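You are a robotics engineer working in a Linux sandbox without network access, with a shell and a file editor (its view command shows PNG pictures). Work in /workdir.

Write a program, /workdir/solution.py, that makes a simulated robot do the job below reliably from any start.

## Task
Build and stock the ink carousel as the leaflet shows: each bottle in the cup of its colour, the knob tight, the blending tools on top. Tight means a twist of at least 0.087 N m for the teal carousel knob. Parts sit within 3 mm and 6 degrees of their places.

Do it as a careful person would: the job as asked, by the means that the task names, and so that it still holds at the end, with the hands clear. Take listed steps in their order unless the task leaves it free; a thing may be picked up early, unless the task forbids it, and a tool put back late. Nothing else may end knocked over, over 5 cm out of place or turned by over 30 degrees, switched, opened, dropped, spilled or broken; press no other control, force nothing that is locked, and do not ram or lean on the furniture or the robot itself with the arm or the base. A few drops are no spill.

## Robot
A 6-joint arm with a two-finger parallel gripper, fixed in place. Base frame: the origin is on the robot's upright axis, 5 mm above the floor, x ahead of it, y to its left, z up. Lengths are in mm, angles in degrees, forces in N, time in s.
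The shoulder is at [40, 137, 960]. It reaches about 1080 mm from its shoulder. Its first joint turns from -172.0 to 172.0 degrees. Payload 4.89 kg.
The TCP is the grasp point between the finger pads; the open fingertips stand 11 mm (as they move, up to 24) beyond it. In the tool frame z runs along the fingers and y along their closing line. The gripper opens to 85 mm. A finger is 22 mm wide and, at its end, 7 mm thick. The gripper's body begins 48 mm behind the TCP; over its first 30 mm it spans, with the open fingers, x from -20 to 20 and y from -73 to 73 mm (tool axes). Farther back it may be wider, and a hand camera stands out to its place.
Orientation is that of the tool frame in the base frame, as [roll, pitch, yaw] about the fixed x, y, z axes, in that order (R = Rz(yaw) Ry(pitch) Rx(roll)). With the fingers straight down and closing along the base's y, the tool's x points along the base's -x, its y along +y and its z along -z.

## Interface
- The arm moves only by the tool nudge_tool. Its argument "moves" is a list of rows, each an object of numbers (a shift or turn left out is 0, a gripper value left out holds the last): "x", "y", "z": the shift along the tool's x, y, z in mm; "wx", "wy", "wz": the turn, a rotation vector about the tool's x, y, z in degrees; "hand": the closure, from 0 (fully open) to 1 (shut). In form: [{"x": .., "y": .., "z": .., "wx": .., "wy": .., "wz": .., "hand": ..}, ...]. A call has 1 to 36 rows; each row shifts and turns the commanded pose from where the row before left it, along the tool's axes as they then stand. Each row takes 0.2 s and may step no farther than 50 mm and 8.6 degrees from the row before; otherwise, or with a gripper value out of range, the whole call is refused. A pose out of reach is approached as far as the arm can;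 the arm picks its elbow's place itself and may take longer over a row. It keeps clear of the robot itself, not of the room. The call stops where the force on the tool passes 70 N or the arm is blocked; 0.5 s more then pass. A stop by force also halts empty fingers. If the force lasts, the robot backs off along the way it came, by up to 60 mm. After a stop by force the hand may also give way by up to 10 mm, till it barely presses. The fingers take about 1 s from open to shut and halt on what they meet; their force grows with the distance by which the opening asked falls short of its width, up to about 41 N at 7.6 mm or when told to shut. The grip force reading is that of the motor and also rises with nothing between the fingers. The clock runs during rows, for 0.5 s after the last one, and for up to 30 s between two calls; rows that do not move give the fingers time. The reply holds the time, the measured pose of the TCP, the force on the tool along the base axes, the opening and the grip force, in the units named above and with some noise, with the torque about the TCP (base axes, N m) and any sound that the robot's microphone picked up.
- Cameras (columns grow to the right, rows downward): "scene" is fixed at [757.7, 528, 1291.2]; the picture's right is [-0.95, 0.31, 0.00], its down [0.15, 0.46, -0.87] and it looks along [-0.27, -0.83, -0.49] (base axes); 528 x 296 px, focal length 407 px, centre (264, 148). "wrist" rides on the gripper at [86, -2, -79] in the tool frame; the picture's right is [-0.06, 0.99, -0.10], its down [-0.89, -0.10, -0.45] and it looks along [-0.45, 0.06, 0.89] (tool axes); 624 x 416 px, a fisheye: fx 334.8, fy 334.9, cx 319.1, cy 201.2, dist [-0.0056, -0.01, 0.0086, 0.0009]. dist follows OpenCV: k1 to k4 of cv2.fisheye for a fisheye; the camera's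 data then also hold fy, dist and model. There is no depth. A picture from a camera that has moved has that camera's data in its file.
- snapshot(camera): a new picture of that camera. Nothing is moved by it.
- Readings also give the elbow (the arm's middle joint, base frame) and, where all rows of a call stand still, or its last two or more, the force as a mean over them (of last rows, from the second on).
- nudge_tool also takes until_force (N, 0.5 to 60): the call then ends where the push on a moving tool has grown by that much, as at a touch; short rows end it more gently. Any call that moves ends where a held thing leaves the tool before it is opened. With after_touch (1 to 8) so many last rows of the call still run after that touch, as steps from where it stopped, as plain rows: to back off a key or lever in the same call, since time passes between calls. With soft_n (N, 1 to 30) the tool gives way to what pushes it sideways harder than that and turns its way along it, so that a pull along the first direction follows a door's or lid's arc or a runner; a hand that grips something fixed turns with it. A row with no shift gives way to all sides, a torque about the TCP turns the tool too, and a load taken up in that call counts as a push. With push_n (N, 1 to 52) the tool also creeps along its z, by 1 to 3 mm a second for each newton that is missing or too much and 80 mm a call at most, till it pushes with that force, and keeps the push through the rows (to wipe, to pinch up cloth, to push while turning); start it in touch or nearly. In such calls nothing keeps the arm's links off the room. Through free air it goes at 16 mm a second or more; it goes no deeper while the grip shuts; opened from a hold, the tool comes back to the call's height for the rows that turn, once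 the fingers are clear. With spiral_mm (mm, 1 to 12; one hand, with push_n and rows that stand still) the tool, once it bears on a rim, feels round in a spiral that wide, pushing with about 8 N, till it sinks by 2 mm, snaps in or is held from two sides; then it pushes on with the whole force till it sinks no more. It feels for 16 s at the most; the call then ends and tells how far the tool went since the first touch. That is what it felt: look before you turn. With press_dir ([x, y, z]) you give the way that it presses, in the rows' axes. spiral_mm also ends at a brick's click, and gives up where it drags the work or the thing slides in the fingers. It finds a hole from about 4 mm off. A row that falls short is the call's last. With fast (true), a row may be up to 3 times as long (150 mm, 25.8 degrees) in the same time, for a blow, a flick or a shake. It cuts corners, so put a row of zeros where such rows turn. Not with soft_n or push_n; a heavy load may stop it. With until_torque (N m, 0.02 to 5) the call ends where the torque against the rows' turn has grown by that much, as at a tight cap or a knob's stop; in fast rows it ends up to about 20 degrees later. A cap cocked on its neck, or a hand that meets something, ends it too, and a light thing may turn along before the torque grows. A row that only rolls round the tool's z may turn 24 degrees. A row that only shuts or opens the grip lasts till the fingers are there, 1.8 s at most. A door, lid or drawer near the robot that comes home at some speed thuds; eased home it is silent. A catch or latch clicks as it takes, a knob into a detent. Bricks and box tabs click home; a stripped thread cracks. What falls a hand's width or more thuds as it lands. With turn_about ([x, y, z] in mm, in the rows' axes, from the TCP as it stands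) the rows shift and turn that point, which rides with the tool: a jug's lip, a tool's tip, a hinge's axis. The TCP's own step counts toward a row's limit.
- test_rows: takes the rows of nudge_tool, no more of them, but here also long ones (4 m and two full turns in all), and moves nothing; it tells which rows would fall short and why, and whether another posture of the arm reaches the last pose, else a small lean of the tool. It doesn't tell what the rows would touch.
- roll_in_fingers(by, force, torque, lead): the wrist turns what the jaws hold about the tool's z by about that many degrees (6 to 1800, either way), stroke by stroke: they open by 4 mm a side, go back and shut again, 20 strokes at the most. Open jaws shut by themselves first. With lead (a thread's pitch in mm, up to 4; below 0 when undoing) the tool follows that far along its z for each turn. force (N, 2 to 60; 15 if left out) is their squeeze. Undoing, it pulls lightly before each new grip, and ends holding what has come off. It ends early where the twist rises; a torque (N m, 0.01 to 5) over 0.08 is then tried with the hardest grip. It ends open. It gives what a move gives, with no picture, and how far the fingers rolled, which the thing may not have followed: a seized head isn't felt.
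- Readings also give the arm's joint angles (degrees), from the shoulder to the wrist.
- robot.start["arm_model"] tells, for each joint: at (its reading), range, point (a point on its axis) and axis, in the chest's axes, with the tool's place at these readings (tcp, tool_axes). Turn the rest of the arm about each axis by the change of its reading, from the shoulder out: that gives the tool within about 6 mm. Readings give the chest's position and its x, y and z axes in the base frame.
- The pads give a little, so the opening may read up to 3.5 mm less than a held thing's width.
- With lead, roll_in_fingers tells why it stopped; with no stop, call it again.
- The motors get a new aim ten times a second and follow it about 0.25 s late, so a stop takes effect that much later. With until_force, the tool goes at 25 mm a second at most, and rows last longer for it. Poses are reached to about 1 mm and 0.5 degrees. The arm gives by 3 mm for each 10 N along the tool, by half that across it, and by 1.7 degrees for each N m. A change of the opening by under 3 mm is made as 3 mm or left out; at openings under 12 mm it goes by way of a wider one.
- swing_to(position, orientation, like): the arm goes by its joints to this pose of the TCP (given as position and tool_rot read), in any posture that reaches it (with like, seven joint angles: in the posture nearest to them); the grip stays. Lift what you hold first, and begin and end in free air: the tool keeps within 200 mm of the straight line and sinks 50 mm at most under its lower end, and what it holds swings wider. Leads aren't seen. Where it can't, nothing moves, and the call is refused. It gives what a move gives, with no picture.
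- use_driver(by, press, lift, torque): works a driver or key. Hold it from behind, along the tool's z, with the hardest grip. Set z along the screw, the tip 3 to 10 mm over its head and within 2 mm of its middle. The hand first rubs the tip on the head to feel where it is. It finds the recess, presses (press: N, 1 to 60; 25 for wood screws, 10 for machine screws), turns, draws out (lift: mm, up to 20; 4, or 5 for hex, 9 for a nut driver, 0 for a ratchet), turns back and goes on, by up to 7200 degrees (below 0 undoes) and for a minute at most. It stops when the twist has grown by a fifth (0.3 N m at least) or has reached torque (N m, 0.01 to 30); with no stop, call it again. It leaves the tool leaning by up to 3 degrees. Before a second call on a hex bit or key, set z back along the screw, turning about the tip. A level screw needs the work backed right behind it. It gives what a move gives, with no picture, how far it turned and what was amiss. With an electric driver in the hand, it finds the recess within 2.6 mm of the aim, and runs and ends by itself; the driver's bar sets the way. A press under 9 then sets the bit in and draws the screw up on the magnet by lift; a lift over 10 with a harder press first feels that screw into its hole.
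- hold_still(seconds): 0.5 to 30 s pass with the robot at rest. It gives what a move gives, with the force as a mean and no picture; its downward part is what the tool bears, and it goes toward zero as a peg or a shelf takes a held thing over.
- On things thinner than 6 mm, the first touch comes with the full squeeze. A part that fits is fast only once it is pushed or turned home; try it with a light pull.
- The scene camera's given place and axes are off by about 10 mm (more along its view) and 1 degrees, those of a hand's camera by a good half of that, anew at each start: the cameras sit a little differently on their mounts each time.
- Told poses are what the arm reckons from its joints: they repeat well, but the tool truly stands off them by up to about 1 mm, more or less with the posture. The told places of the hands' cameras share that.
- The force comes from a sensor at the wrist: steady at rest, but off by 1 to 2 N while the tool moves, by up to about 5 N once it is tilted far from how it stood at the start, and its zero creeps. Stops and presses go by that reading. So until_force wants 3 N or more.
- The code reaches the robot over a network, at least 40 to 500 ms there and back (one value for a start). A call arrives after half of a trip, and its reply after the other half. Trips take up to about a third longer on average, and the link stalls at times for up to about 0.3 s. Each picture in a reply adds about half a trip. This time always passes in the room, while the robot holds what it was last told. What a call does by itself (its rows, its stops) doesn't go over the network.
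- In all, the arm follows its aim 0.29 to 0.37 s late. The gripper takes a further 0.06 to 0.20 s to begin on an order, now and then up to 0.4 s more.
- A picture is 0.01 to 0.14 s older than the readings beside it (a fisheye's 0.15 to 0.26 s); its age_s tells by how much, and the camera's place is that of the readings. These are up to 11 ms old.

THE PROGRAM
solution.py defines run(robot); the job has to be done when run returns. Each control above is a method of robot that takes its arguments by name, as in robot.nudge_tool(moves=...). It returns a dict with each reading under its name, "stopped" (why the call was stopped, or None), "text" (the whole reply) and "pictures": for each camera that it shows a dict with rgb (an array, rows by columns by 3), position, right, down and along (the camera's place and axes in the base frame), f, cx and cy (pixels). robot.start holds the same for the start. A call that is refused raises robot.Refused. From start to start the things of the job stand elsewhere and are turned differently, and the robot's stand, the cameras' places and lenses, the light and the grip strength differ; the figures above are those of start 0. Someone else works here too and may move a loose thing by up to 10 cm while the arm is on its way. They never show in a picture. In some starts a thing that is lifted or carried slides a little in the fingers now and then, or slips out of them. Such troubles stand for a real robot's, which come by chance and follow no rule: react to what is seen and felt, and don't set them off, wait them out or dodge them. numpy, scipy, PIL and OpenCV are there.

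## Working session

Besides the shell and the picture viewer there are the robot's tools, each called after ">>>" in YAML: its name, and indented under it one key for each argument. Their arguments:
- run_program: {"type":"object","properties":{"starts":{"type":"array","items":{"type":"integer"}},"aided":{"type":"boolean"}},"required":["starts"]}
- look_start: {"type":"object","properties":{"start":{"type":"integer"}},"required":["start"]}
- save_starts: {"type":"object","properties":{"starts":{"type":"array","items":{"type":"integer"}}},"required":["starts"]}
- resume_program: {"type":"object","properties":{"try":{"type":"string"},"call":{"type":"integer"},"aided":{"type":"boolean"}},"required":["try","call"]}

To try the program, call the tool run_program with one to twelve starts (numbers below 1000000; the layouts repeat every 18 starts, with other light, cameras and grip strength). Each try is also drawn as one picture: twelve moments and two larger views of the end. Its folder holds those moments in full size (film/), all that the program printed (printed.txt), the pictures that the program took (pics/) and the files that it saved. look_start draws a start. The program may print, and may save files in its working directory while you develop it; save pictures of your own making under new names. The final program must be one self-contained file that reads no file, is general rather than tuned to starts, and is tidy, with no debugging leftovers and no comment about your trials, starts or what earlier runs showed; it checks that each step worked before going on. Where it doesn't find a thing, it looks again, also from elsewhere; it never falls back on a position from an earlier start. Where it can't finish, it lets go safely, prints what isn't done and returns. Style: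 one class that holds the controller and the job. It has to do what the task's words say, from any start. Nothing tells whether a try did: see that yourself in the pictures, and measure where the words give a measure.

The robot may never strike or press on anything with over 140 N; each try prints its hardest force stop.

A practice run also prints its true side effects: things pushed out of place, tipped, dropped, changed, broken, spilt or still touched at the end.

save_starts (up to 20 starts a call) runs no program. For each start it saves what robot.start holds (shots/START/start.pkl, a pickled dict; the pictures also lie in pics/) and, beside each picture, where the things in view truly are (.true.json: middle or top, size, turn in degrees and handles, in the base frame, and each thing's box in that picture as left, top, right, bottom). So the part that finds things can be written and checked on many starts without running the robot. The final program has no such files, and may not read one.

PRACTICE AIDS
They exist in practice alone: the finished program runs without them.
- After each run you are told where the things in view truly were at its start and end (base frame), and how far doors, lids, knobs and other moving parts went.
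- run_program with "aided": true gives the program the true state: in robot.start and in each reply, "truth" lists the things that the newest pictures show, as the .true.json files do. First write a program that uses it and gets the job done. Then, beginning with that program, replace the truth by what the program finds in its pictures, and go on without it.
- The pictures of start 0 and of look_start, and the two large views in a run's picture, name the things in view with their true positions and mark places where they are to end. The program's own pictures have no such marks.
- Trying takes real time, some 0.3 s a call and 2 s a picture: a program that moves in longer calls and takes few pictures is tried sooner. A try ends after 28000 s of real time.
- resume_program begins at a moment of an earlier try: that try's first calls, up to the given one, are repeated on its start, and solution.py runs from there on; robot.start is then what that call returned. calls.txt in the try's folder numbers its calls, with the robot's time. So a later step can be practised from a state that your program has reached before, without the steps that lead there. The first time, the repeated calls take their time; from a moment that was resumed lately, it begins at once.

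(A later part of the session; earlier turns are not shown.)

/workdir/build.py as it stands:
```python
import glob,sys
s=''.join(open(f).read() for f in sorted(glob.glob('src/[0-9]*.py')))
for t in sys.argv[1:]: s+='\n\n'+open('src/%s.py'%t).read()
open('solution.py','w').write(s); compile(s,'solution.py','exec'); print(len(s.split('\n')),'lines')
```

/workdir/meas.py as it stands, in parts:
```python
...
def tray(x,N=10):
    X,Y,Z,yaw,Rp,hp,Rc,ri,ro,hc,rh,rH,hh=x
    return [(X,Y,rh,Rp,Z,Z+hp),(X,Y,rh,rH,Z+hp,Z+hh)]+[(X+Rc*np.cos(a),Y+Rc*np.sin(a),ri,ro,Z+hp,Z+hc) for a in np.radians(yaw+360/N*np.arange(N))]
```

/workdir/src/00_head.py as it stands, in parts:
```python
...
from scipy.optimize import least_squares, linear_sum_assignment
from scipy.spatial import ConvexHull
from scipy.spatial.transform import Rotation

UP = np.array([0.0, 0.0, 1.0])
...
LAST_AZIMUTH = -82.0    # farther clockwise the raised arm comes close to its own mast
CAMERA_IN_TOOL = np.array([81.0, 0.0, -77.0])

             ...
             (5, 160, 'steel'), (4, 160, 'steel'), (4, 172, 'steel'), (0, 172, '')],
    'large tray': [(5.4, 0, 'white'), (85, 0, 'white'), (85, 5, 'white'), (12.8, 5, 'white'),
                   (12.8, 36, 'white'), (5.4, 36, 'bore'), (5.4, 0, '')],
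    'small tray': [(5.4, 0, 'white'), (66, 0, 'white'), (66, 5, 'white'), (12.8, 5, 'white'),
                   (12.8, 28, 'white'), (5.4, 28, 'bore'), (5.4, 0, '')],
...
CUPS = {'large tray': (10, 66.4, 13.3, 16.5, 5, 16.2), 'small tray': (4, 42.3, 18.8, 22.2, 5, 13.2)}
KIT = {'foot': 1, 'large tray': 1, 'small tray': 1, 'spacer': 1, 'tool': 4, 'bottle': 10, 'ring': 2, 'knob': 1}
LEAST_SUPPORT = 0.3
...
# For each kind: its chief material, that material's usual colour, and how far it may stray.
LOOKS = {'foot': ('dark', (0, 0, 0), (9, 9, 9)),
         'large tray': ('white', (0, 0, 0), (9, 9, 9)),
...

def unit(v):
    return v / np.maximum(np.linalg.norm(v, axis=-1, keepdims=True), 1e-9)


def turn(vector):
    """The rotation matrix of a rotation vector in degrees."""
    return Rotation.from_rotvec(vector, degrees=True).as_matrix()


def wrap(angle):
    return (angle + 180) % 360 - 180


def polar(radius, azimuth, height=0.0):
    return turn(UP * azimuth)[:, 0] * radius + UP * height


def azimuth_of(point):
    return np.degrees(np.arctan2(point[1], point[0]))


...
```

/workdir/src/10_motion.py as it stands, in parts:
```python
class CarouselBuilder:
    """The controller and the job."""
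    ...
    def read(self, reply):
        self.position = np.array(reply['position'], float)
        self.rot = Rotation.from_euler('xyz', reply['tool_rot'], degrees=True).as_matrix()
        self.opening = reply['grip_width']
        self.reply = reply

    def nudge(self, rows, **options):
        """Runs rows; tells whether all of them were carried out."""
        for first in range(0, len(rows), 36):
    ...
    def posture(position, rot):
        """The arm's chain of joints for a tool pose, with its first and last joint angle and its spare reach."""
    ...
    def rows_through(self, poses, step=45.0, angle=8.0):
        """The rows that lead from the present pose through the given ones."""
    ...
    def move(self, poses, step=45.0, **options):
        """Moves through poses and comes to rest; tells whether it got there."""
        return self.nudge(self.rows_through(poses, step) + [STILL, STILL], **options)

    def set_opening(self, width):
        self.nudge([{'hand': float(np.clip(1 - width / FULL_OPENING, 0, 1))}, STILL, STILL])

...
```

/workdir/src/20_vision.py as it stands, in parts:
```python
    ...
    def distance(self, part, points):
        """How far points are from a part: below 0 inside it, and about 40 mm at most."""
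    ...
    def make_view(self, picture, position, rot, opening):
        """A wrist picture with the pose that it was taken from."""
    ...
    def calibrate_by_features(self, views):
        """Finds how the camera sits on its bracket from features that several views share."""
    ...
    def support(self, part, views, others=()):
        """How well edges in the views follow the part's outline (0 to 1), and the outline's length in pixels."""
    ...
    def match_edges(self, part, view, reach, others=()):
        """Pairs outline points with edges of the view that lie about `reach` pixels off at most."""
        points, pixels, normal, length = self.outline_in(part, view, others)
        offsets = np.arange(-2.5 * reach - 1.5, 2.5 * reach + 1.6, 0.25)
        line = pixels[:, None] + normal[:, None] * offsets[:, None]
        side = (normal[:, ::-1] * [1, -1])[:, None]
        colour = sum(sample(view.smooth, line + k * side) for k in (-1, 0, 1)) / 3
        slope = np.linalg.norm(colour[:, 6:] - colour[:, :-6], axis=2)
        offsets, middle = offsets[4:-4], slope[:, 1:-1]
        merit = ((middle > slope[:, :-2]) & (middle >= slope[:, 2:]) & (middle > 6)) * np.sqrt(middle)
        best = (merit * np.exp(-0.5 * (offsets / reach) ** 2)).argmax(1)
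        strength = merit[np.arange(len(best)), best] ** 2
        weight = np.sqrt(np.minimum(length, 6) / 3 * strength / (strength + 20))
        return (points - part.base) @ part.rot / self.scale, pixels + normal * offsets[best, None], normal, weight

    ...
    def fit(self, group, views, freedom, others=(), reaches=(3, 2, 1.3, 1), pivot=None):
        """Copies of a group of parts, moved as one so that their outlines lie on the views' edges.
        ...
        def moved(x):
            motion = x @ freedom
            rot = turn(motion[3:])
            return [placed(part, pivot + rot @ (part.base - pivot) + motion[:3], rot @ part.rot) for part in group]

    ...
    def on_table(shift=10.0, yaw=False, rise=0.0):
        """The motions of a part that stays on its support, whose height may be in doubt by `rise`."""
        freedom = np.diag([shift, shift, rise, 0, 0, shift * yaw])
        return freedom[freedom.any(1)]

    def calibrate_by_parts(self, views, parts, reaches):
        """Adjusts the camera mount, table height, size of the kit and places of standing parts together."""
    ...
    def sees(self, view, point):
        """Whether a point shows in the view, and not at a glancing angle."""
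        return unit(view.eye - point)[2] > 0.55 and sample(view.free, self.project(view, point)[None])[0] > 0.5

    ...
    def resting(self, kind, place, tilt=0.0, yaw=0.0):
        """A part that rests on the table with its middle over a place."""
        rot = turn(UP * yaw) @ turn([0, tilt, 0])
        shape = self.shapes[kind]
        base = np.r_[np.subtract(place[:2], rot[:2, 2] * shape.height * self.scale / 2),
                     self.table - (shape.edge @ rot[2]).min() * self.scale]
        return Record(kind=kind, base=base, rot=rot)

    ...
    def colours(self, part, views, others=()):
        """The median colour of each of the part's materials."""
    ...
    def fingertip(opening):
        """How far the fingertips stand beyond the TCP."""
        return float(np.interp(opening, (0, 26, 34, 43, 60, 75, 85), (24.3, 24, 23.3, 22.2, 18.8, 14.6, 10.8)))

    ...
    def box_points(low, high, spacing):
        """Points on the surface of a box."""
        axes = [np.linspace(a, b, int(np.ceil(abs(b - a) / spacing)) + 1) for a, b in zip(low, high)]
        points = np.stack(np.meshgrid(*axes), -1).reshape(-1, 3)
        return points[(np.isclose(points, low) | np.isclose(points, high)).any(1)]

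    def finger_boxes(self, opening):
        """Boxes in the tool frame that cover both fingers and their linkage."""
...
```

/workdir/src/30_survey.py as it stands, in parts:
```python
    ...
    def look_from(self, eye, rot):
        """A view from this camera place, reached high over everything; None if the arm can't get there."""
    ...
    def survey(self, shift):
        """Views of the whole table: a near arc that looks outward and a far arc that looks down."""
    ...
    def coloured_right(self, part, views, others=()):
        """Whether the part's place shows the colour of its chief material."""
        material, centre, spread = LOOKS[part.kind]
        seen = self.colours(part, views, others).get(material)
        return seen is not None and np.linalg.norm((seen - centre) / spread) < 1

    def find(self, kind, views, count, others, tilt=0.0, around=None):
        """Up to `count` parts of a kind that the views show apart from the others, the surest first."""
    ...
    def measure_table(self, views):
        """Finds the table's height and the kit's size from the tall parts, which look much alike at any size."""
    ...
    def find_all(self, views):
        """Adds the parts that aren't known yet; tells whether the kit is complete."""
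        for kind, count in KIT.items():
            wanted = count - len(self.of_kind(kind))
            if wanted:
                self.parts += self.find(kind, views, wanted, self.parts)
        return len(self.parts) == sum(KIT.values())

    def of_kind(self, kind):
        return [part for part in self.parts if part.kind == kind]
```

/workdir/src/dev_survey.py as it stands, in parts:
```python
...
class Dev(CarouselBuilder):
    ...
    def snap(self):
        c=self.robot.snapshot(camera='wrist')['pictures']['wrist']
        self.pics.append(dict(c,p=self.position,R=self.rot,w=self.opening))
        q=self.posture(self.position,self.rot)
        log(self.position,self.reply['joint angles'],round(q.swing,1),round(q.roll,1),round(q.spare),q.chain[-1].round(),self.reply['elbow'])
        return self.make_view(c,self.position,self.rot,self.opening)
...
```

```bash
cd /workdir && python - <<'EOF'
h=open('src/00_head.py').read()
a=h.index("LOOKS = {"); b=h.index("\n\ndef unit")
h=h[:a]+'''LOOKS = {'foot': ('dark', (-0.85, 0.03, 0.02), (0.65, 0.3, 0.3)),
         'large tray': ('white', (-0.05, 0.04, 0.06), (0.7, 0.3, 0.3)),
         'small tray': ('white', (0.0, 0.04, 0.06), (0.7, 0.3, 0.3)),
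         'spacer': ('black', (-1.05, 0.01, 0.0), (0.65, 0.25, 0.25)),
         'tool': ('wood', (-0.25, 0.22, 0.53), (0.7, 0.25, 0.4)),
         'bottle': ('black', (-1.1, 0.03, 0.04), (0.7, 0.35, 0.35)),
         'ring': ('brass', (-0.35, 0.22, 0.95), (1.1, 0.35, 0.65)),
         'knob': ('teal', (-0.5, -0.58, -0.32), (0.8, 0.42, 0.35))}
INKS = {'pink': (-0.08, 0.45, 0.03), 'purple': (-0.31, 0.27, -0.3), 'blue': (-0.3, -0.18, -0.47),
        'teal': (-0.29, -0.51, -0.25), 'green': (-0.36, -0.32, 0.27), 'yellow': (-0.16, 0.11, 0.75),
        'orange': (-0.28, 0.42, 0.65), 'red': (-0.39, 0.65, 0.36), 'grey': (-0.16, 0.03, 0.04),
        'brown': (-0.45, 0.23, 0.32)}     # in the leaflet's order

# Where a standing part is gripped: height, how far below that the fingers may reach, width, squeeze.
GRIPS = {'ring': (5.2, 3.8, 34, 7), 'large tray': (25, 12, 25.6, 12), 'small tray': (21, 6.3, 25.6, 12),
         'spacer': (55, 6, 26, 7), 'bottle': (52, 6.5, 16.6, 6.5), 'tool': (64, 8, 22.2, 7), 'knob': (8, 6, 27.6, 7)}
# The same for a part that has toppled: place along its axis, and width.
TOPPLED_GRIPS = {'ring': (4.5, 34), 'spacer': (36, 26), 'bottle': (28, 25), 'tool': (63, 22.2), 'knob': (9, 27.6)}
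TOPPLED_TILTS = {'ring': (90,), 'spacer': (90,), 'bottle': (90,), 'tool': (97,), 'knob': (90, 180)}
PITCHES = (0, 15, 27, 37, 47, -22, -36)
THREAD_PITCH = 1.25
TIGHT = 0.2     # N m: well over what is asked, and under what turns the loaded foot on the table
'''+h[b:]
open('src/00_head.py','w').write(h)
s=open('src/20_vision.py').read()
s=s.replace("""        slope = np.linalg.norm(colour[:, 6:] - colour[:, :-6], axis=2)
""","""        light = colour ** 2 / (2 * colour.mean(1, keepdims=True) + 1)
        slope = np.linalg.norm(light[:, 6:] - light[:, :-6], axis=2)
""")
s=s.replace("return Record(kind=kind, base=base, rot=rot)","return Record(kind=kind, name=kind, base=base, rot=rot, mounted=False, lost=False)")
open('src/20_vision.py','w').write(s)
EOF
cat >> src/30_survey.py <<'EOF'
    def others(self, *parts):
        """The parts whose places are known, but for these."""
        return [other for other in self.parts if not other.lost and not any(other is part for part in parts)]

    @staticmethod
    def name_inks(colours, names):
        """Gives each colour one of the names, no name twice."""
        misses = (np.array(colours)[:, None] - np.array([INKS[name] for name in names])) * [0.3, 1, 1]
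        return [names[i] for i in linear_sum_assignment((misses ** 2).sum(2))[1]]

    def ink_of(self, bottle, views):
        seen = self.colours(bottle, [view for view in views if self.sees(view, bottle.base)], self.others(bottle))
        return seen.get('shoulder', seen.get('ink', np.zeros(3)))

    def name_cups(self, tray, views):
        seen = self.colours(tray, [view for view in views if self.sees(view, tray.base)], self.others(tray))
        tray.cups = self.name_inks([seen.get('cup %d' % i, np.zeros(3)) + [0.2, 0, 0] for i in range(len(INKS))],
                                   list(INKS))

    def take_stock(self):
        """Finds and names every part of the kit."""
        views = []
        for shift in (0, 14, -14):
            views += self.survey(shift)
            self.parts = []
            self.calibrate_by_features(views)
            self.measure_table(views)
            if self.find_all(views[-12:]) or self.find_all(views):
                break
        else:
            raise RuntimeError('not found: ' + ', '.join(k for k in KIT if len(self.of_kind(k)) < KIT[k]))
        self.calibrate_by_parts(views, self.parts, (1.3, 1))
        bottles = self.of_kind('bottle')
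        for bottle, ink in zip(bottles, self.name_inks([self.ink_of(b, views) for b in bottles], list(INKS))):
            bottle.ink, bottle.name = ink, ink + ' bottle'
        self.name_cups(self.of_kind('large tray')[0], views)
        self.foot = self.of_kind('foot')[0]
        self.foot.mounted = True
        places = [part.base[:2] for part in self.parts]
        self.work_area = ConvexHull(places).equations
        self.open_area = ConvexHull(places + [polar(350, azimuth_of(p) + a)[:2] for p in places for a in (-40, 40)]).equations

    # ---------------------------------------------------------------- keeping track

    def look_at(self, point, aside=0.0):
        """A view of a point from above with the hand empty; `aside` moves the camera round the robot, in mm."""
        radius = np.hypot(*point[:2])
        for retreat in (0, 50, 100, 160):
            eye = polar(np.clip(radius - 60, 470 + retreat / 2, 800 - retreat),
                        max(azimuth_of(point) + np.degrees(aside / radius), LAST_AZIMUTH - 5 + retreat / 12),
                        self.clear_height() + 115)
            ahead = point - eye + polar(25, azimuth_of(point))
            heading = azimuth_of(point) + np.clip(wrap(azimuth_of(ahead) - azimuth_of(point)), -70, 70)
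            slant = np.degrees(np.arctan2(ahead @ polar(1, heading), -ahead[2]))
            view = self.look_from(eye, pointing(heading, slant - 24))
            if view is not None:
                return view
        raise RuntimeError('the arm finds no place to look from')

    def carousel(self):
        return [part for part in self.parts if part.mounted]

    def in_place(self, part, view):
        """Whether the view shows the part where it is thought to be; None if too little of it is in sight."""
        others = self.others(part)
        merit, length = self.support(part, [view], others)
        if length < 30 or length < 0.35 * self.support(part, [view])[1]:
            return None
        return merit > LEAST_SUPPORT and self.coloured_right(part, [view], others)

    def refit(self, group, views, freedom, reaches=(3, 2, 1.3, 1), pivot=None):
        """Updates a group's poses from views; gives the shift of its first part."""
        before = group[0].base
        for part, fitted in zip(group, self.fit(group, views, freedom, self.others(*group), reaches, pivot)):
            part.base, part.rot = fitted.base, fitted.rot
        return group[0].base - before

    def review(self, view, point):
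        """Checks the loose parts round a point against a view and marks those that have gone."""
        for part in self.others(*self.carousel()):
            if np.linalg.norm((part.base - point)[:2]) < 230 and self.sees(view, part.base):
                pose = part.base, part.rot
                self.refit([part], [view], self.on_table(4.0, part.kind in CUPS or not self.upright(part)))
                there = self.in_place(part, view)
                if not there:
                    part.base, part.rot = pose
                    part.lost = there is not None

    def search(self, views, around):
        """Looks for the lost parts in these views."""
        for kind in KIT:
            for tilt in (0,) + TOPPLED_TILTS.get(kind, ()):
                lost = [part for part in self.of_kind(kind) if part.lost]
                for found in self.find(kind, views, len(lost) + 1, self.others(), tilt, around) if lost else ():
                    owners = [part for part in lost if part.lost]
                    if kind == 'bottle':
                        ink = self.name_inks([self.ink_of(found, views)], list(INKS))[0]
                        owners = [part for part in self.of_kind(kind) if part.ink == ink and not part.mounted]
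                    if owners:
                        part = min(owners, key=lambda owner: np.linalg.norm(owner.base - found.base))
                        part.base, part.rot, part.lost = found.base, found.rot, False
                        if kind == 'large tray':
                            self.name_cups(part, views)

    def find_lost(self):
        """Finds lost parts again: first round where they were, then on the whole table."""
        for part in self.parts:
            if part.lost:
                point = np.r_[part.base[:2], self.table]
                self.search([self.look_at(point, aside) for aside in (-110, 0, 110)], point)
        for shift in (0, 14):
            if any(part.lost for part in self.parts):
                self.search(self.survey(shift), None)

    def inspect(self, part):
        """A view from above that shows a loose part where it now is."""
        for _ in range(4):
            self.find_lost()
            if part.lost:
                break
            view = self.look_at(self.middle(part))
            self.review(view, part.base)
            if not part.lost:
                self.find_lost()
                return view
        raise RuntimeError('the %s is not to be found' % part.name)

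    def track_carousel(self, views, reaches=(5, 3, 2, 1.3, 1), rise=0.0, upper=None):
        """Updates the carousel's place, and the turn of the tray on top, from views.

        The fit rests on the trays, which are large, or with `upper` on the post and what sits round it.
        """
        mounted = self.carousel()
        trays = [part for part in mounted if part.kind in CUPS]
        if upper or not trays:
            group = [self.foot] + [part for part in mounted if part is not self.foot and part.seat.carrier is self.foot]
        else:
            group = [trays[-1]] + [part for part in mounted if part is not self.foot and part.seat.carrier is trays[-1]]
        shift = self.refit(group, views, self.on_table(5.0, group[0].kind in CUPS, rise), reaches)
        for part in mounted:
            if not any(part is member for member in group):
                part.base = part.base + shift
        return group[0]

    def inspect_carousel(self):
        """Looks at the carousel from above, and for it if it has been moved."""
        for _ in range(3):
            self.carousel_view = view = self.look_at(self.middle(self.foot))
            sunk = self.table - self.foot.base[2]
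            for part in self.carousel():
                part.base = part.base + UP * sunk
            if self.in_place(self.track_carousel([view]), view):
                self.review(view, self.foot.base)
                return view
            self.find_carousel()
        raise RuntimeError('the carousel is not to be found')

    def find_carousel(self):
        raise RuntimeError('carousel moved')

EOF
cat > src/40_plan.py <<'EOF'
    # ---------------------------------------------------------------- planning

    @staticmethod
    def upright(part):
        return part.rot[2, 2] > 0.9

    def surface(self, part):
        return self.shapes[part.kind].edge[::7] @ part.rot.T * self.scale + part.base

    def clear_height(self):
        """The height above which the hand and what it holds pass over every part."""
        return max(self.surface(part)[:, 2].max() for part in self.carousel()) + 22

    def hand_points(self, opening):
        """Points on the hand in the tool frame: those on the pads, and the rest."""
        boxes = self.finger_boxes(opening) + list(HAND_BOXES)
        return (np.concatenate([self.box_points(*box, 4) for box in boxes[:4]]),
                np.concatenate([self.box_points(*box, 8) for box in boxes[4:]]))

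    def grip_width(self, part):
        return (GRIPS[part.kind][2] if self.upright(part) else TOPPLED_GRIPS[part.kind][1]) * self.scale

    def grip_position(self, part, rot):
        """Where the TCP goes to grip a part with the tool turned so."""
        height, depth = np.multiply(GRIPS[part.kind][:2], self.scale)
        point = part.base + part.rot[:, 2] * height
        if not self.upright(part):
            point = part.base + part.rot[:, 2] * TOPPLED_GRIPS[part.kind][0] * self.scale
            depth = min(point[2] - self.table - 2, 8.0)
        sine, cosine = abs(rot[2, 0]), abs(rot[2, 2])
        from_side = min(11.0, 0.6 * depth / max(sine, 1e-6))
        from_tip = (depth - from_side * sine) / cosine
        return point - rot @ [np.sign(rot[2, 0]) * (from_side - 11), 0, self.fingertip(self.grip_width(part)) - from_tip]

    def arm_cost(self, position, rot, tall_points):
        """How awkward a pose is for the arm; it is kept over the area that the parts show to be open."""
        arm = self.posture(position, rot)
        if min(arm.spare, self.posture(position + UP * 90, rot).spare) < 6 or abs(arm.roll) > 166:
            return np.inf
        corners = np.r_[[position - rot[:, 2] * 190], arm.chain]
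        links = np.concatenate([np.linspace(a, b, 4) for a, b in zip(corners, corners[1:])])
        gap = min(cdist(links, tall_points).min(), links[:, 2].min() - self.table) - LINK_RADIUS
        if gap < 5:
            return np.inf
        spots = np.r_[np.array([[0, 50, -55], [0, -50, -55], [85, 0, -100], [-40, 0, -110]]) @ rot.T + position, links]
        sizes = np.r_[np.full(4, 20.0), np.full(len(links), LINK_RADIUS)]
        outside = (spots[:, :2] @ self.open_area[:, :2].T + self.open_area[:, 2]).max(1) + sizes
        intrusion = (outside - 25 - 0.4 * (spots[:, 2] - self.table)).max()
        return (0.5 * max(intrusion, 0) + 0.6 * max(30 - gap, 0) + 0.3 * max(30 - arm.spare, 0)
                + max(-106 - arm.swing, 0) + 0.15 * max(330 - np.hypot(*arm.chain[1, :2]), 0)
                + 0.015 * abs(arm.roll) + 0.1 * max(abs(arm.roll) - 140, 0))

    def hand_gap(self, position, rot, hand, obstacles):
        """The least gap between the hand and the table or an obstacle as it comes straight down to a pose."""
        pads, rest = (points @ rot.T + position for points in hand)
        points = np.r_[pads, rest]
        gap, nearest = rest[:, 2].min() - self.table, None
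        for part in obstacles:
            shape, middle = self.shapes[part.kind], self.middle(part)
            size = np.hypot(shape.radius, shape.height / 2) * self.scale + 12
            near = points[(np.linalg.norm((points - middle)[:, :2], axis=1) < size) & (points[:, 2] < middle[2] + size)]
            if len(near):
                rises = np.arange(0, max(middle[2] + size - near[:, 2].min(), 1), 9.0)
                least = self.distance(part, near + rises[:, None, None] * UP).min()
                if least < gap:
                    gap, nearest = least, part
        return gap, nearest

    def best_pose(self, options, opening, obstacles, bound):
        """The cheapest of (cost, position, rot) options that is clear and in reach, if it costs less than the bound."""
        hand = self.hand_points(opening)
        tall = np.concatenate([self.surface(part)[::4] for part in obstacles])
        tall = tall[tall[:, 2] > self.table + 50]
        options = sorted(((cost + self.arm_cost(position, rot, tall), position, rot)
                          for cost, position, rot in options), key=lambda option: option[0])
        clear, refusals = [], 0
        while refusals < 10:
            if clear and (not options or clear[0][0] <= options[0][0]):
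                cost, position, rot = clear.pop(0)
                if cost >= bound:
                    break
                if self.reachable(self.way_to(position, rot)):
                    return cost, rot
                refusals += 1
            elif options and options[0][0] < bound:
                cost, position, rot = options.pop(0)
                gap, nearest = self.hand_gap(position, rot, hand, obstacles)
                if gap > 2:
                    clear = sorted(clear + [(cost + 2.5 * max(10 - gap, 0), position, rot)], key=lambda option: option[0])
                elif nearest is not None and not nearest.mounted:
                    self.blockers.append(nearest)
            else:
                break
        return np.inf, None

    def plan(self, part, seat):
        """The tool's orientations for taking a part and for setting it on a seat; None if there are none."""
        headings = np.arange(-180.0, 180.0, 9.0) + azimuth_of(seat.carrier.rot[:, 0])
        obstacles, width = self.others(part), self.grip_width(part)
        if abs(part.rot[2, 2]) > 0.9:
            grips = [[pointing(heading, pitch) for heading in headings] for pitch in PITCHES + (-47,)]
        else:
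            grips = [[pointing(azimuth_of(part.rot[:, 2]) + back, pitch)] for back in (0, 180)
                     for pitch in (0, 20, -20, 35, -35, 45, -45, 55, -55)]
        best, self.blockers = (WORST_COST, None), []
        for rots in grips:
            axis = part.rot[:, 2] @ rots[0]
            standing = np.degrees(np.arctan2(-axis[0], -axis[2]))
            pitch = min(wrap(standing + np.array([seat.tilt, -seat.tilt])), key=abs)
            cost = 0.2 * abs(pitch) + 3 * (pitch < -5) + 0.05 * np.degrees(np.arccos(min(-rots[0][2, 2], 1)))
            if abs(pitch) > seat.most_pitch or cost >= best[0]:
                continue
            base, relative = (part.base - self.grip_position(part, rots[0])) @ rots[0], rots[0].T @ part.rot
            options = []
            for rot in (pointing(heading, pitch) for heading in headings):
                place = self.seat_place(seat, part.kind, rot @ relative)
                options.append((8 * (1 + rot @ axis @ unit(place * [1, 1, 0])) * (seat.tilt > 0), place - rot @ base, rot))
            set_cost, set_rot = self.best_pose(options, width + RELEASE_PLAY, obstacles, best[0] - cost)
            if set_rot is not None:
                take_cost, take_rot = self.best_pose([(0.0, self.grip_position(part, rot), rot) for rot in rots],
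                                                     width + GRIP_PLAY, obstacles, best[0] - cost - set_cost)
                if take_rot is not None:
                    best = cost + set_cost + take_cost, (take_rot, set_rot)
        return best[1]

    @staticmethod
    def make_seat(carrier, offset, entry, tilt=0.0, most_pitch=56.0):
        """A place on a carrier, in nominal mm; a part meets the post or cup there `entry` above it."""
        return Record(carrier=carrier, offset=np.array(offset, float), entry=entry, tilt=tilt, most_pitch=most_pitch)

    def seat_place(self, seat, kind=None, rot=None):
        """Where the base of a part on this seat is."""
        place = seat.carrier.base + seat.carrier.rot @ seat.offset * self.scale
        if seat.tilt:
            return self.resting(kind, place, seat.tilt, azimuth_of(rot[:, 2])).base
        return place

    def free_seat(self, part, tilt=0.0):
        """A roomy spot on the table within easy reach, near the part if there is a choice."""
        spots = np.array([polar(radius, azimuth, self.table) for radius in range(580, 830, 15)
                          for azimuth in np.arange(LAST_AZIMUTH, 60, 1.5)])
        spots = spots[(spots[:, :2] @ self.work_area[:, :2].T + self.work_area[:, 2]).max(1) < -25]
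        room = np.linalg.norm(spots - self.foot.base, axis=1) - self.shapes['large tray'].radius * self.scale - 30
        for other in self.others(part):
            room = np.minimum(room, cdist(spots[:, :2], self.surface(other)[::5, :2]).min(1))
        room -= self.shapes[part.kind].radius * self.scale
        merit = np.minimum(room, 60) - 0.04 * np.linalg.norm(spots - part.base, axis=1)
        merit -= 100 * (np.linalg.norm(spots - part.base, axis=1) < 60) * self.upright(part)
        return self.make_seat(Record(base=spots[merit.argmax()], rot=np.eye(3), mounted=False), (0, 0, 0), 0, tilt)

    def raised(self, position, rot):
        """The pose above this one that clears all parts, drawn in toward the robot as far as its reach asks."""
        lowest = (np.concatenate(self.hand_points(self.opening)) @ rot[2]).min()
        if self.held is not None:
            lowest = min(lowest, ((self.surface(self.held) - self.position) @ self.rot @ rot[2]).min())
        position = np.r_[position[:2], max(self.clear_height() - lowest, position[2])]
        while self.posture(position, rot).spare < 12:
            position = position - polar(8, azimuth_of(position))
        return position, rot

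    def way_to(self, position, rot):
        """The poses that lead up, across and straight down to a pose."""
        ends = []
        for spot, attitude in ((self.position, self.rot), (position, rot)):
            top = self.raised(spot, attitude)
            ends.append([(np.r_[spot[:2], min(spot[2] + 90, top[0][2])], attitude), top])
        across = [ends[0][1], ends[1][1]]
        turning = abs(self.attitude(*across[0]) - self.attitude(*across[1]))[0] > 60
        if turning or abs(wrap(azimuth_of(position) - azimuth_of(self.position))) > 45:
            across = [(polar(np.clip(np.hypot(*spot[:2]), 610, 700), max(azimuth_of(spot), -65), spot[2]), attitude)
                      for spot, attitude in across]
            return ends[0] + across + ends[1][::-1] + [(position, rot)]
        return ends[0] + ends[1][::-1] + [(position, rot)]

EOF
cat > src/50_job.py <<'EOF'
    # ---------------------------------------------------------------- handling

    def settle(self, goal, rot):
        """Trims the tool's pose until the readings agree with it."""
        for _ in range(3):
            if np.linalg.norm((goal - self.position) * [1, 1, 0.3]) < 0.4:
                break
            self.move([(goal, rot)], step=10)

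    def hold(self, part):
        """Notes a part's present pose as its pose in the hand."""
        self.held, self.in_hand = part, ((part.base - self.position) @ self.rot, self.rot.T @ part.rot)

    def let_go(self):
        """Opens the fingers a little and draws the hand up."""
        self.held = None
        self.set_opening(self.opening + RELEASE_PLAY + 1)
        self.move(self.way_to(self.position, self.rot)[:2], step=25)

    def take(self, part, rot, overview):
        """Grips a part and lifts it; tells whether it is in the hand."""
        width = self.grip_width(part)
        self.set_opening(width + GRIP_PLAY)
        grip = self.grip_position(part, rot)
        above = UP * (self.surface(part)[:, 2].max() + 8 - (self.hand_points(width)[0] @ rot[2]).min() - grip[2])
        way = self.way_to(grip + above, rot)
        if not (self.move(way[:-1]) and self.move(way[-1:], step=5, until_force=6)):
            return False
        view, yawing = self.snap(), part.kind in CUPS or not self.upright(part)
        shift = self.refit([part], [view], self.on_table(4.0, yawing), (6, 4, 2, 1.3))
        if np.linalg.norm(shift) > 5 or not self.in_place(part, view):
            return False
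        self.refit([part], [view, overview], self.on_table(4.0, yawing, 0.5), (2, 1.3, 1))
        grip = self.grip_position(part, rot)
        self.settle(grip + above, rot)
        self.move([(grip, rot)], step=4, until_force=5)
        if self.position[2] - grip[2] > 2.5:
            return False
        self.set_opening(width - GRIPS[part.kind][3])
        if abs(self.opening - width) > 3.5:
            self.set_opening(width + GRIP_PLAY)
            return False
        part.base = part.base - self.rot[:, 1] * ((self.middle(part) - self.position) @ self.rot[:, 1])
        self.hold(part)
        self.gripped_width = self.opening
        self.move([(self.position + UP * 25, rot)], step=8)
        return self.check_hold(self.snap())

    def check_hold(self, view):
        """Whether the part is still in the hand; follows it if it has slid in the fingers."""
        part = self.held
        if self.opening < self.gripped_width - 4.5:
            part.lost, self.held = True, None
            return False
        return True

    def hover(self, seat, rot, height):
        """The tool's pose that has the held part this high above its seat."""
        base, relative = self.in_hand
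        if not seat.tilt:
            rot = Rotation.align_vectors([UP], [rot @ relative[:, 2]])[0].as_matrix() @ rot
        return self.seat_place(seat, self.held.kind, rot @ relative) + UP * height - rot @ base, rot

    def bring(self, seat, rot):
        """Carries the held part to just above a seat and lines it up; tells whether that went well."""
        height = seat.entry * self.scale + 7
        way = self.way_to(*self.hover(seat, rot, height))
        arrived = self.move(way[:-2], step=30)
        if not (self.check_hold(self.snap()) and arrived):
            return False
        way = self.way_to(*self.hover(seat, rot, height))
        arrived = self.move(way[-2:], step=5, until_force=6)
        view = self.snap()
        if not (self.check_hold(view) and arrived):
            return False
        if seat.carrier.mounted:
            self.track_carousel([view, self.carousel_view], (4, 2, 1.3, 1), 0.5, seat.carrier is self.foot)
        self.settle(*self.hover(seat, rot, height))
        return True

    def lower(self, seat, rot, enough=2.0):
        """Lowers the held part till it is less than `enough` above its seat, feeling for the hole or cup."""
        entry = seat.entry * self.scale
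        probes = [polar(radius, azimuth_of(rot[:, 0]) + angle) for radius in (1.3, 2.6)
                  for angle in (0, 180, 60, 240, 120, 300)]
        aside, height = np.zeros(3), np.inf
        for _ in range(24):
            before, entered = height, height < entry - 2.5
            position, rot = self.hover(seat, rot, -3.0)
            self.move([(position + aside, rot)], step=4 if entered else 2.5, until_force=9 if entered else 4.5)
            height = self.position[2] - position[2] - 3
            if self.opening < self.gripped_width - 4.5 or height < enough:
                break
            if before - height < 0.5:
                if not probes:
                    break
                aside = aside + probes.pop(0) * 0.4 if entered else probes.pop(0)
                clear = UP * (self.position[2] + 2.5 - position[2])
                self.move([(self.position + UP * 2.5, rot), (position + aside + clear, rot)], step=3)
        return height < enough

    def transfer(self, part, seat):
        """One try at moving a part to a seat; tells whether it was let go there."""
        overview = self.inspect(part)
        plan = self.plan(part, seat)
        if plan is None:
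            return None
        if self.take(part, plan[0], overview) and self.bring(seat, plan[1]):
            if part.kind == 'knob' and seat.carrier is self.foot:
                done = self.lower(seat, plan[1], seat.entry * self.scale) and self.screw_down(part, seat)
            else:
                done = self.lower(seat, plan[1])
            if done:
                self.let_go()
                return True
        self.put_down()
        return False

    def put_down(self):
        """Frees the hand after a try that failed."""
        if self.held is not None:
            raise RuntimeError('holding ' + self.held.name)
        self.move(self.way_to(self.position, self.rot)[:2], step=25)

    def set_aside(self, part, depth=0):
        """Moves a part to a free spot, upright if the hand can manage that; tells whether anything was tried."""
        for tilt in (0,) + (() if self.upright(part) else TOPPLED_TILTS[part.kind][:1]):
            spot = self.free_seat(part).carrier.base
            self.review(self.look_at(spot), spot)
            self.find_lost()
            done = self.transfer(part, self.free_seat(part, tilt))
            if done:
                rest = self.resting(part.kind, self.middle(part), tilt, azimuth_of(part.rot[:, 2 if tilt else 0]))
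                part.base, part.rot = rest.base, rest.rot
            if done is not None:
                return True
        return depth < 2 and bool(self.blockers) and self.set_aside(self.blockers[0], depth + 1)

    # ---------------------------------------------------------------- the knob

    def twist(self):
        return self.reply['torque'][2]

    def screw_down(self, knob, seat):
        """Screws the held knob down stroke by stroke; tells whether it has come tight on the small tray."""
        width, turned, start = self.opening, 0.0, self.position.copy()
        seated = self.hover(seat, self.rot, 0.0)[0][2]
        while turned < 360 * (seat.entry * self.scale / THREAD_PITCH + 2):
            roll, idle = self.reply['joint angles'][-1], self.twist()
            row = {'wz': 8.0, 'z': 8 * THREAD_PITCH / 360}
            options = {'push_n': 3} if turned < 300 else {}
            free = self.nudge([row] * int(np.clip((165 - roll) / 8, 1, 36)), until_torque=0.06, **options)
            for _ in range(0 if free else 20):
                if self.twist() - idle > TIGHT:
                    return self.position[2] < seated + 3
                if self.reply['joint angles'][-1] > 170:
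                    break
                self.nudge([{'wz': 2.0, 'hand': 1.0}])
            turned += self.reply['joint angles'][-1] - roll
            self.held = None
            self.set_opening(width + 10)
            position = np.r_[start[:2], max(start[2] - turned * THREAD_PITCH / 360, seated)]
            rot = pointing(self.posture(position, pointing(0)).swing + 130)
            self.move([(position, rot)])
            self.settle(position, rot)
            self.set_opening(width - 6)
        return False

    # ---------------------------------------------------------------- the job

    def seated(self, part, view):
        """Whether the view shows the part on its seat."""
        fitted = self.fit([part], [view], self.on_table(3.0, part.kind in CUPS), self.others(part))[0]
        near = np.linalg.norm(fitted.base - self.seat_place(part.seat)) < 3
        return near and self.in_place(part, view) is not False

    def install(self, part, seat):
        """Puts a part on its seat on the carousel and sees that it is there."""
        part.seat = seat
        for _ in range(10):
            done = self.transfer(part, seat) if self.upright(part) else None
            if done is None and not self.set_aside(part):
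                break
            if done:
                part.base, part.rot = self.seat_place(seat), turn(UP * azimuth_of(part.rot[:, 0]))
                part.mounted = True
                if self.seated(part, self.inspect_carousel()):
                    return
                raise RuntimeError('not seated ' + part.name)
        raise RuntimeError('the %s could not be put in its place' % part.name)

    def make_room(self):
        """Moves loose parts away from where the large tray will hang over them or bar the hand."""
        for part in self.others(self.foot):
            radius = self.shapes[part.kind].radius
            needed = (self.shapes['large tray'].radius + radius) * self.scale + (15 if part.kind in ('ring', 'knob') else 6)
            for _ in range(4):
                if part.mounted or part.kind == 'large tray' or np.linalg.norm(part.base - self.foot.base) > needed:
                    break
                self.set_aside(part)

    def on_post(self, height, **limits):
        return self.make_seat(self.foot, UP * height, self.shapes['foot'].height - height, **limits)

    def in_cup(self, tray, index):
        count, circle, _, _, floor, rim = CUPS[tray.kind]
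        return self.make_seat(tray, polar(circle, 360 * index / count, floor), rim - floor)

    def build(self):
        """The leaflet's steps, in their order."""
        self.take_stock()
        (large,), (small,), (spacer,), (knob,) = map(self.of_kind, ('large tray', 'small tray', 'spacer', 'knob'))
        rings = sorted(self.of_kind('ring'), key=lambda ring: np.linalg.norm(ring.base - self.foot.base))
        bottles = {bottle.ink: bottle for bottle in self.of_kind('bottle')}
        self.inspect_carousel()
        self.install(rings[0], self.on_post(16))
        self.make_room()
        self.install(large, self.on_post(24.7))
        for ink in INKS:
            self.install(bottles[ink], self.in_cup(large, large.cups.index(ink)))
        self.install(spacer, self.on_post(61))
        self.install(rings[1], self.on_post(123))
        self.install(small, self.on_post(132))
        self.install(knob, self.on_post(160, most_pitch=5))
        for index, tool in enumerate(self.of_kind('tool')):
            self.install(tool, self.in_cup(small, index))

    def run(self):
        try:
            self.build()
            print('The carousel is built and stocked.')
        except (RuntimeError, self.robot.Refused) as trouble:
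            print('Stopped:', trouble)


def run(robot):
    CarouselBuilder(robot).run()
EOF
python - <<'EOF'
h=open('src/00_head.py').read()
h=h.replace("from scipy.spatial import ConvexHull\n","from scipy.spatial import ConvexHull\nfrom scipy.spatial.distance import cdist\n")
h=h.replace("CAMERA_IN_TOOL =","""LINK_RADIUS = 60.0
HAND_BOXES = (((-20, -30, -80), (20, 30, -48)), ((-30, -38, -100), (30, 38, -80)), ((-38, -38, -150), (38, 38, -100)),
              ((-55, -25, -125), (-30, 25, -88)), ((64, -18, -120), (99, 18, -86)), ((38, -18, -142), (90, 18, -112)))
CAMERA_IN_TOOL =""")
h=h.replace("PITCHES = (","GRIP_PLAY, RELEASE_PLAY = 14.0, 8.0     # how much wider than the part the fingers stand\nWORST_COST = 90.0\nPITCHES = (")
open('src/00_head.py','w').write(h)
s=open('src/10_motion.py').read()
s=s.replace("""        self.reply = reply
""","""        self.reply = reply
        if self.held is not None:
            self.held.base, self.held.rot = self.position + self.rot @ self.in_hand[0], self.rot @ self.in_hand[1]
""")
open('src/10_motion.py','w').write(s)
EOF
cat > src/dev.py <<'EOF'
import pickle, time, traceback, copy
np.set_printoptions(suppress=True, precision=1, linewidth=250)
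def log(*a): print(*a, file=open('log.txt', 'a'))
SK=('clock','position','tool_rot','force','mean force','torque','grip_width','grasp_force','elbow','chest position','chest axes','joint angles',"joints allow a turn about the tool's z of")
class Dev(CarouselBuilder):
    def __init__(s, robot):
        s.pics=[]; s.truth=robot.start.get('truth',[]); super().__init__(robot)
    def tr(s,part):
        T=[t for t in s.truth if part.kind.split()[0] in t['name'] and part.name.split()[0] in t['name']]
        if not T: return ''
        t=min(T,key=lambda t:np.linalg.norm(s.middle(part)-t['centre']))
        return 'err %s tilt %s'%(s.middle(part)-t['centre'],t['tilt'])
    def snap(s):
        rep=s.robot.snapshot(camera='wrist'); c=rep['pictures']['wrist']; s.truth=rep.get('truth',[])
        s.pics.append(dict(c,rgb=None,p=s.position,R=s.rot,w=s.opening,state=(s.mount,s.table,s.scale,copy.deepcopy(s.parts)),held=[i for i,p in enumerate(s.parts) if p is s.held],truth=s.truth,by=traceback.extract_stack()[-2].name))
        return s.make_view(c,s.position,s.rot,s.opening)
    def nudge(s,rows,**o):
        r=super().nudge(rows,**o)
        extra=[l[:200].replace("the force on the tool changed by as much as was asked; the commanded pose now lies on the row's line, as far along as the tool got",'FORCE') for l in s.reply['text'].split('\n') if l.split(':')[0] not in SK]
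        if extra or 'until_torque' in o or len(rows)==1: log('      .',s.reply['clock'],s.position,'F',s.reply['force'],'T',s.reply['torque'][2],'w',s.opening,'j6',s.reply['joint angles'][-1],extra)
        return r
    def reachable(s,w):
        r=super().reachable(w)
        if not r:
            rows=s.rows_through(w,130,44)
            log('    unreachable',w[-1][0],s.attitude(*w[-1]),len(rows),s.robot.test_rows(moves=rows[:36])['text'][:170])
        return r
    def take_stock(s):
        super().take_stock(); log('stock mount',s.mount,'table %.1f scale %.4f'%(s.table,s.scale),[(t['foot_top_z'],t['size']) for t in s.truth[:1]],s.tr(s.foot))
    def plan(s,part,seat):
        t=time.process_time(); r=super().plan(part,seat)
        log('PLAN',part.name,part.base,'r%.0f'%np.hypot(*part.base[:2]),'->',s.seat_place(seat,part.kind,np.eye(3)),'aside'*(not seat.carrier.mounted),r and [s.attitude(part.base,r[0])[[0,2]],s.attitude(s.foot.base,r[1])[[0,2]]],'%.1fs'%(time.process_time()-t),'pic',len(s.pics),'t',s.reply['clock']); return r
    def refit(s,group,views,*a,**k):
        r=super().refit(group,views,*a,**k); by=traceback.extract_stack()[-2].name
        if by!='review': log('    refit',by,group[0].name,len(views),r,'sup %.2f %.0f'%s.support(group[0],views[:1],s.others(group[0])),s.tr(group[0]))
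        return r
    def check_hold(s,view):
        p=s.held; a=s.support(p,[view]); r=super().check_hold(view); log('    hold',r,'w',s.opening,s.reply['grasp_force'],'sup %.2f %.0f'%a,s.tr(p),'pic',len(s.pics)-1); return r
    def lower(s,seat,rot,*a):
        p=s.held; r=super().lower(seat,rot,*a); log('  lower',r,p.base-s.seat_place(seat,p.kind,p.rot)); return r
    def find_lost(s):
        L=[p for p in s.parts if p.lost]
        if L: log('  LOST',[(p.name,p.base,s.tr(p)) for p in L],'pic',len(s.pics)-1)
        super().find_lost()
        if L: log('  FOUND',[(p.name,p.lost,p.base,p.rot[:,2],s.tr(p)) for p in L])
for _n in ('take','bring','screw_down','seated','set_aside','put_down','find_carousel'):
    def _w(s,*a,_n=_n,**k):
        r=getattr(CarouselBuilder,_n)(s,*a,**k)
        if not r or _n in ('screw_down','set_aside'): log('  '+_n.upper(),r,'pic',len(s.pics)-1)
        return r
    setattr(Dev,_n,_w)
def run(robot):
    b=Dev(robot); build=b.build
    def wrapped():
        try: build(); log('DONE')
        except Exception: log('FAILED',traceback.format_exc()[-700:]); raise
    b.build=wrapped
    try: b.run()
    finally: pickle.dump(b.pics,open('log.pkl','wb')); log('cpu %.0f'%time.process_time())
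EOF
python build.py dev
```

```text
1365 lines
```

>>> run_program:
  starts: [0,21,25]
  aided: true

```text
start 0: the program ran to its end; ended at 1493 s after 693 calls; force stops 0; side effects: none; picture: runs/018_start0/film.png
truly, at the start (base frame, mm): carousel foot middle [524.0, -292.0, 816.0], turned 66.0 degrees; large carousel tray middle [286.0, -641.0, 752.0], turned -137.0 degrees; black spacer tube middle [636.0, -100.0, 764.0], turned -161.0 degrees; small carousel tray middle [365.0, -500.0, 748.0], turned -110.0 degrees; brass glide ring middle [635.0, -207.0, 739.0], turned -93.0 degrees; brass glide ring middle [396.0, -308.0, 739.0], turned -24.0 degrees; sealed red ink bottle middle [701.0, -134.0, 769.0], turned 41.0 degrees; sealed orange ink bottle middle [666.0, -47.0, 769.0], turned 0.0 degrees; sealed yellow ink bottle middle [468.0, -185.0, 769.0], turned 106.0 degrees; sealed green ink bottle middle [429.0, -826.0, 769.0], turned -140.0 degrees; sealed teal ink bottle middle [852.0, -212.0, 769.0], turned 62.0 degrees; sealed blue ink bottle middle [662.0, -294.0, 769.0], turned 109.0 degrees; sealed purple ink bottle middle [553.0, -52.0, 769.0], turned -92.0 degrees; sealed pink ink bottle middle [484.0, -92.0, 769.0], turned 34.0 degrees; sealed brown ink bottle middle [432.0, -666.0, 769.0], turned 32.0 degrees; sealed grey ink bottle middle [615.0, 27.0, 769.0], turned 164.0 degrees
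truly, at the end (base frame, mm): carousel foot middle [524.0, -292.0, 816.0], turned 65.0 degrees; large carousel tray middle [524.0, -292.0, 775.0], turned -103.0 degrees; black spacer tube middle [524.0, -292.0, 822.0], turned 178.0 degrees; small carousel tray middle [524.0, -291.0, 873.0], turned -81.0 degrees; sealed red ink bottle middle [464.0, -278.0, 797.0], turned 14.0 degrees; sealed orange ink bottle middle [467.0, -317.0, 797.0], turned -11.0 degrees; sealed yellow ink bottle middle [492.0, -345.0, 797.0], turned 148.0 degrees; sealed green ink bottle middle [529.0, -354.0, 797.0], turned -52.0 degrees; sealed teal ink bottle middle [565.0, -339.0, 797.0], turned -7.0 degrees; sealed blue ink bottle middle [584.0, -306.0, 797.0], turned 89.0 degrees; sealed purple ink bottle middle [581.0, -268.0, 797.0], turned -103.0 degrees; sealed pink ink bottle middle [556.0, -239.0, 797.0], turned -6.0 degrees; sealed brown ink bottle middle [519.0, -230.0, 797.0], turned 94.0 degrees; sealed grey ink bottle middle [484.0, -245.0, 797.0], turned 91.0 degrees; wooden blending tool middle [500.0, -323.0, 900.0], turned 65.0 degrees; wooden blending tool middle [555.0, -314.0, 900.0], turned 114.0 degrees
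The carousel is built and stocked.

start 21: the program ran to its end; ended at 878 s after 454 calls; force stops 0; side effects: none; picture: runs/018_start21/film.png
truly, at the start (base frame, mm): carousel foot middle [209.0, -607.0, 831.0], turned -151.0 degrees; large carousel tray middle [-15.0, -639.0, 765.0], turned -151.0 degrees; black spacer tube middle [392.0, -680.0, 777.0], turned 3.0 degrees; small carousel tray middle [-165.0, -736.0, 761.0], turned 137.0 degrees; brass glide ring middle [342.0, -345.0, 752.0], turned -60.0 degrees; brass glide ring middle [561.0, -494.0, 752.0], turned -61.0 degrees; sealed red ink bottle middle [365.0, -593.0, 782.0], turned -65.0 degrees; sealed orange ink bottle middle [37.0, -787.0, 782.0], turned -166.0 degrees; sealed yellow ink bottle middle [69.0, -952.0, 782.0], turned 167.0 degrees; sealed green ink bottle middle [274.0, -695.0, 782.0], turned 36.0 degrees; sealed teal ink bottle middle [250.0, -742.0, 782.0], turned -40.0 degrees; sealed blue ink bottle middle [484.0, -312.0, 782.0], turned -75.0 degrees; sealed purple ink bottle middle [104.0, -477.0, 782.0], turned -163.0 degrees; sealed pink ink bottle middle [146.0, -780.0, 782.0], turned 61.0 degrees; sealed brown ink bottle middle [374.0, -409.0, 782.0], turned 145.0 degrees; sealed grey ink bottle middle [193.0, -408.0, 782.0], turned -14.0 degrees
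truly, at the end (base frame, mm): carousel foot middle [209.0, -606.0, 831.0], turned -151.0 degrees; large carousel tray middle [210.0, -607.0, 789.0], turned -125.0 degrees; black spacer tube middle [291.0, -646.0, 760.0], turned 135.0 degrees; small carousel tray middle [-165.0, -736.0, 761.0], turned 137.0 degrees; brass glide ring middle [561.0, -494.0, 752.0], turned -61.0 degrees; sealed red ink bottle middle [157.0, -570.0, 811.0], turned -74.0 degrees; sealed orange ink bottle middle [146.0, -608.0, 811.0], turned -126.0 degrees; sealed yellow ink bottle middle [159.0, -645.0, 811.0], turned -130.0 degrees; sealed green ink bottle middle [192.0, -668.0, 811.0], turned -27.0 degrees; sealed teal ink bottle middle [231.0, -667.0, 811.0], turned -61.0 degrees; sealed blue ink bottle middle [262.0, -644.0, 811.0], turned -110.0 degrees; sealed purple ink bottle middle [274.0, -606.0, 811.0], turned -119.0 degrees; sealed pink ink bottle middle [261.0, -568.0, 811.0], turned 70.0 degrees; sealed brown ink bottle middle [228.0, -546.0, 811.0], turned -177.0 degrees; sealed grey ink bottle middle [188.0, -547.0, 811.0], turned -32.0 degrees; wooden blending tool middle [336.0, -518.0, 784.0], turned -64.0 degrees
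Stopped: the spacer could not be put in its place

start 25: the program ran to its end; ended at 1381 s after 780 calls; force stops 0; side effects: none; picture: runs/018_start25/film.png
truly, at the start (base frame, mm): carousel foot middle [375.0, -582.0, 830.0], turned -134.0 degrees; large carousel tray middle [11.0, -774.0, 764.0], turned -128.0 degrees; black spacer tube middle [414.0, -673.0, 777.0], turned 161.0 degrees; small carousel tray middle [162.0, -625.0, 760.0], turned -128.0 degrees; brass glide ring middle [584.0, -439.0, 751.0], turned 154.0 degrees; brass glide ring middle [281.0, -436.0, 751.0], turned -119.0 degrees; sealed red ink bottle middle [187.0, -928.0, 782.0], turned -64.0 degrees; sealed orange ink bottle middle [643.0, -567.0, 782.0], turned 67.0 degrees; sealed yellow ink bottle middle [611.0, -602.0, 782.0], turned 26.0 degrees; sealed green ink bottle middle [580.0, -313.0, 782.0], turned 119.0 degrees; sealed teal ink bottle middle [469.0, -459.0, 782.0], turned 57.0 degrees; sealed blue ink bottle middle [790.0, -317.0, 782.0], turned -64.0 degrees; sealed purple ink bottle middle [571.0, -365.0, 782.0], turned 101.0 degrees; sealed pink ink bottle middle [313.0, -512.0, 782.0], turned 174.0 degrees; sealed brown ink bottle middle [360.0, -717.0, 782.0], turned 61.0 degrees; sealed grey ink bottle middle [686.0, -500.0, 782.0], turned -59.0 degrees
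truly, at the end (base frame, mm): carousel foot middle [375.0, -582.0, 830.0], turned -135.0 degrees; large carousel tray middle [376.0, -582.0, 788.0], turned -103.0 degrees; black spacer tube middle [375.0, -582.0, 836.0], turned -178.0 degrees; small carousel tray middle [375.0, -583.0, 888.0], turned -111.0 degrees; sealed red ink bottle middle [314.0, -568.0, 811.0], turned -56.0 degrees; sealed orange ink bottle middle [318.0, -608.0, 811.0], turned 92.0 degrees; sealed yellow ink bottle middle [343.0, -637.0, 811.0], turned -82.0 degrees; sealed green ink bottle middle [382.0, -646.0, 811.0], turned 39.0 degrees; sealed teal ink bottle middle [418.0, -630.0, 811.0], turned 31.0 degrees; sealed blue ink bottle middle [439.0, -597.0, 811.0], turned -110.0 degrees; sealed purple ink bottle middle [434.0, -557.0, 811.0], turned 120.0 degrees; sealed pink ink bottle middle [409.0, -528.0, 811.0], turned -170.0 degrees; sealed brown ink bottle middle [371.0, -519.0, 811.0], turned 123.0 degrees; sealed grey ink bottle middle [334.0, -534.0, 811.0], turned -97.0 degrees; wooden blending tool middle [338.0, -599.0, 916.0], turned -149.0 degrees; wooden blending tool middle [392.0, -620.0, 916.0], turned 154.0 degrees
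The carousel is built and stocked.
```

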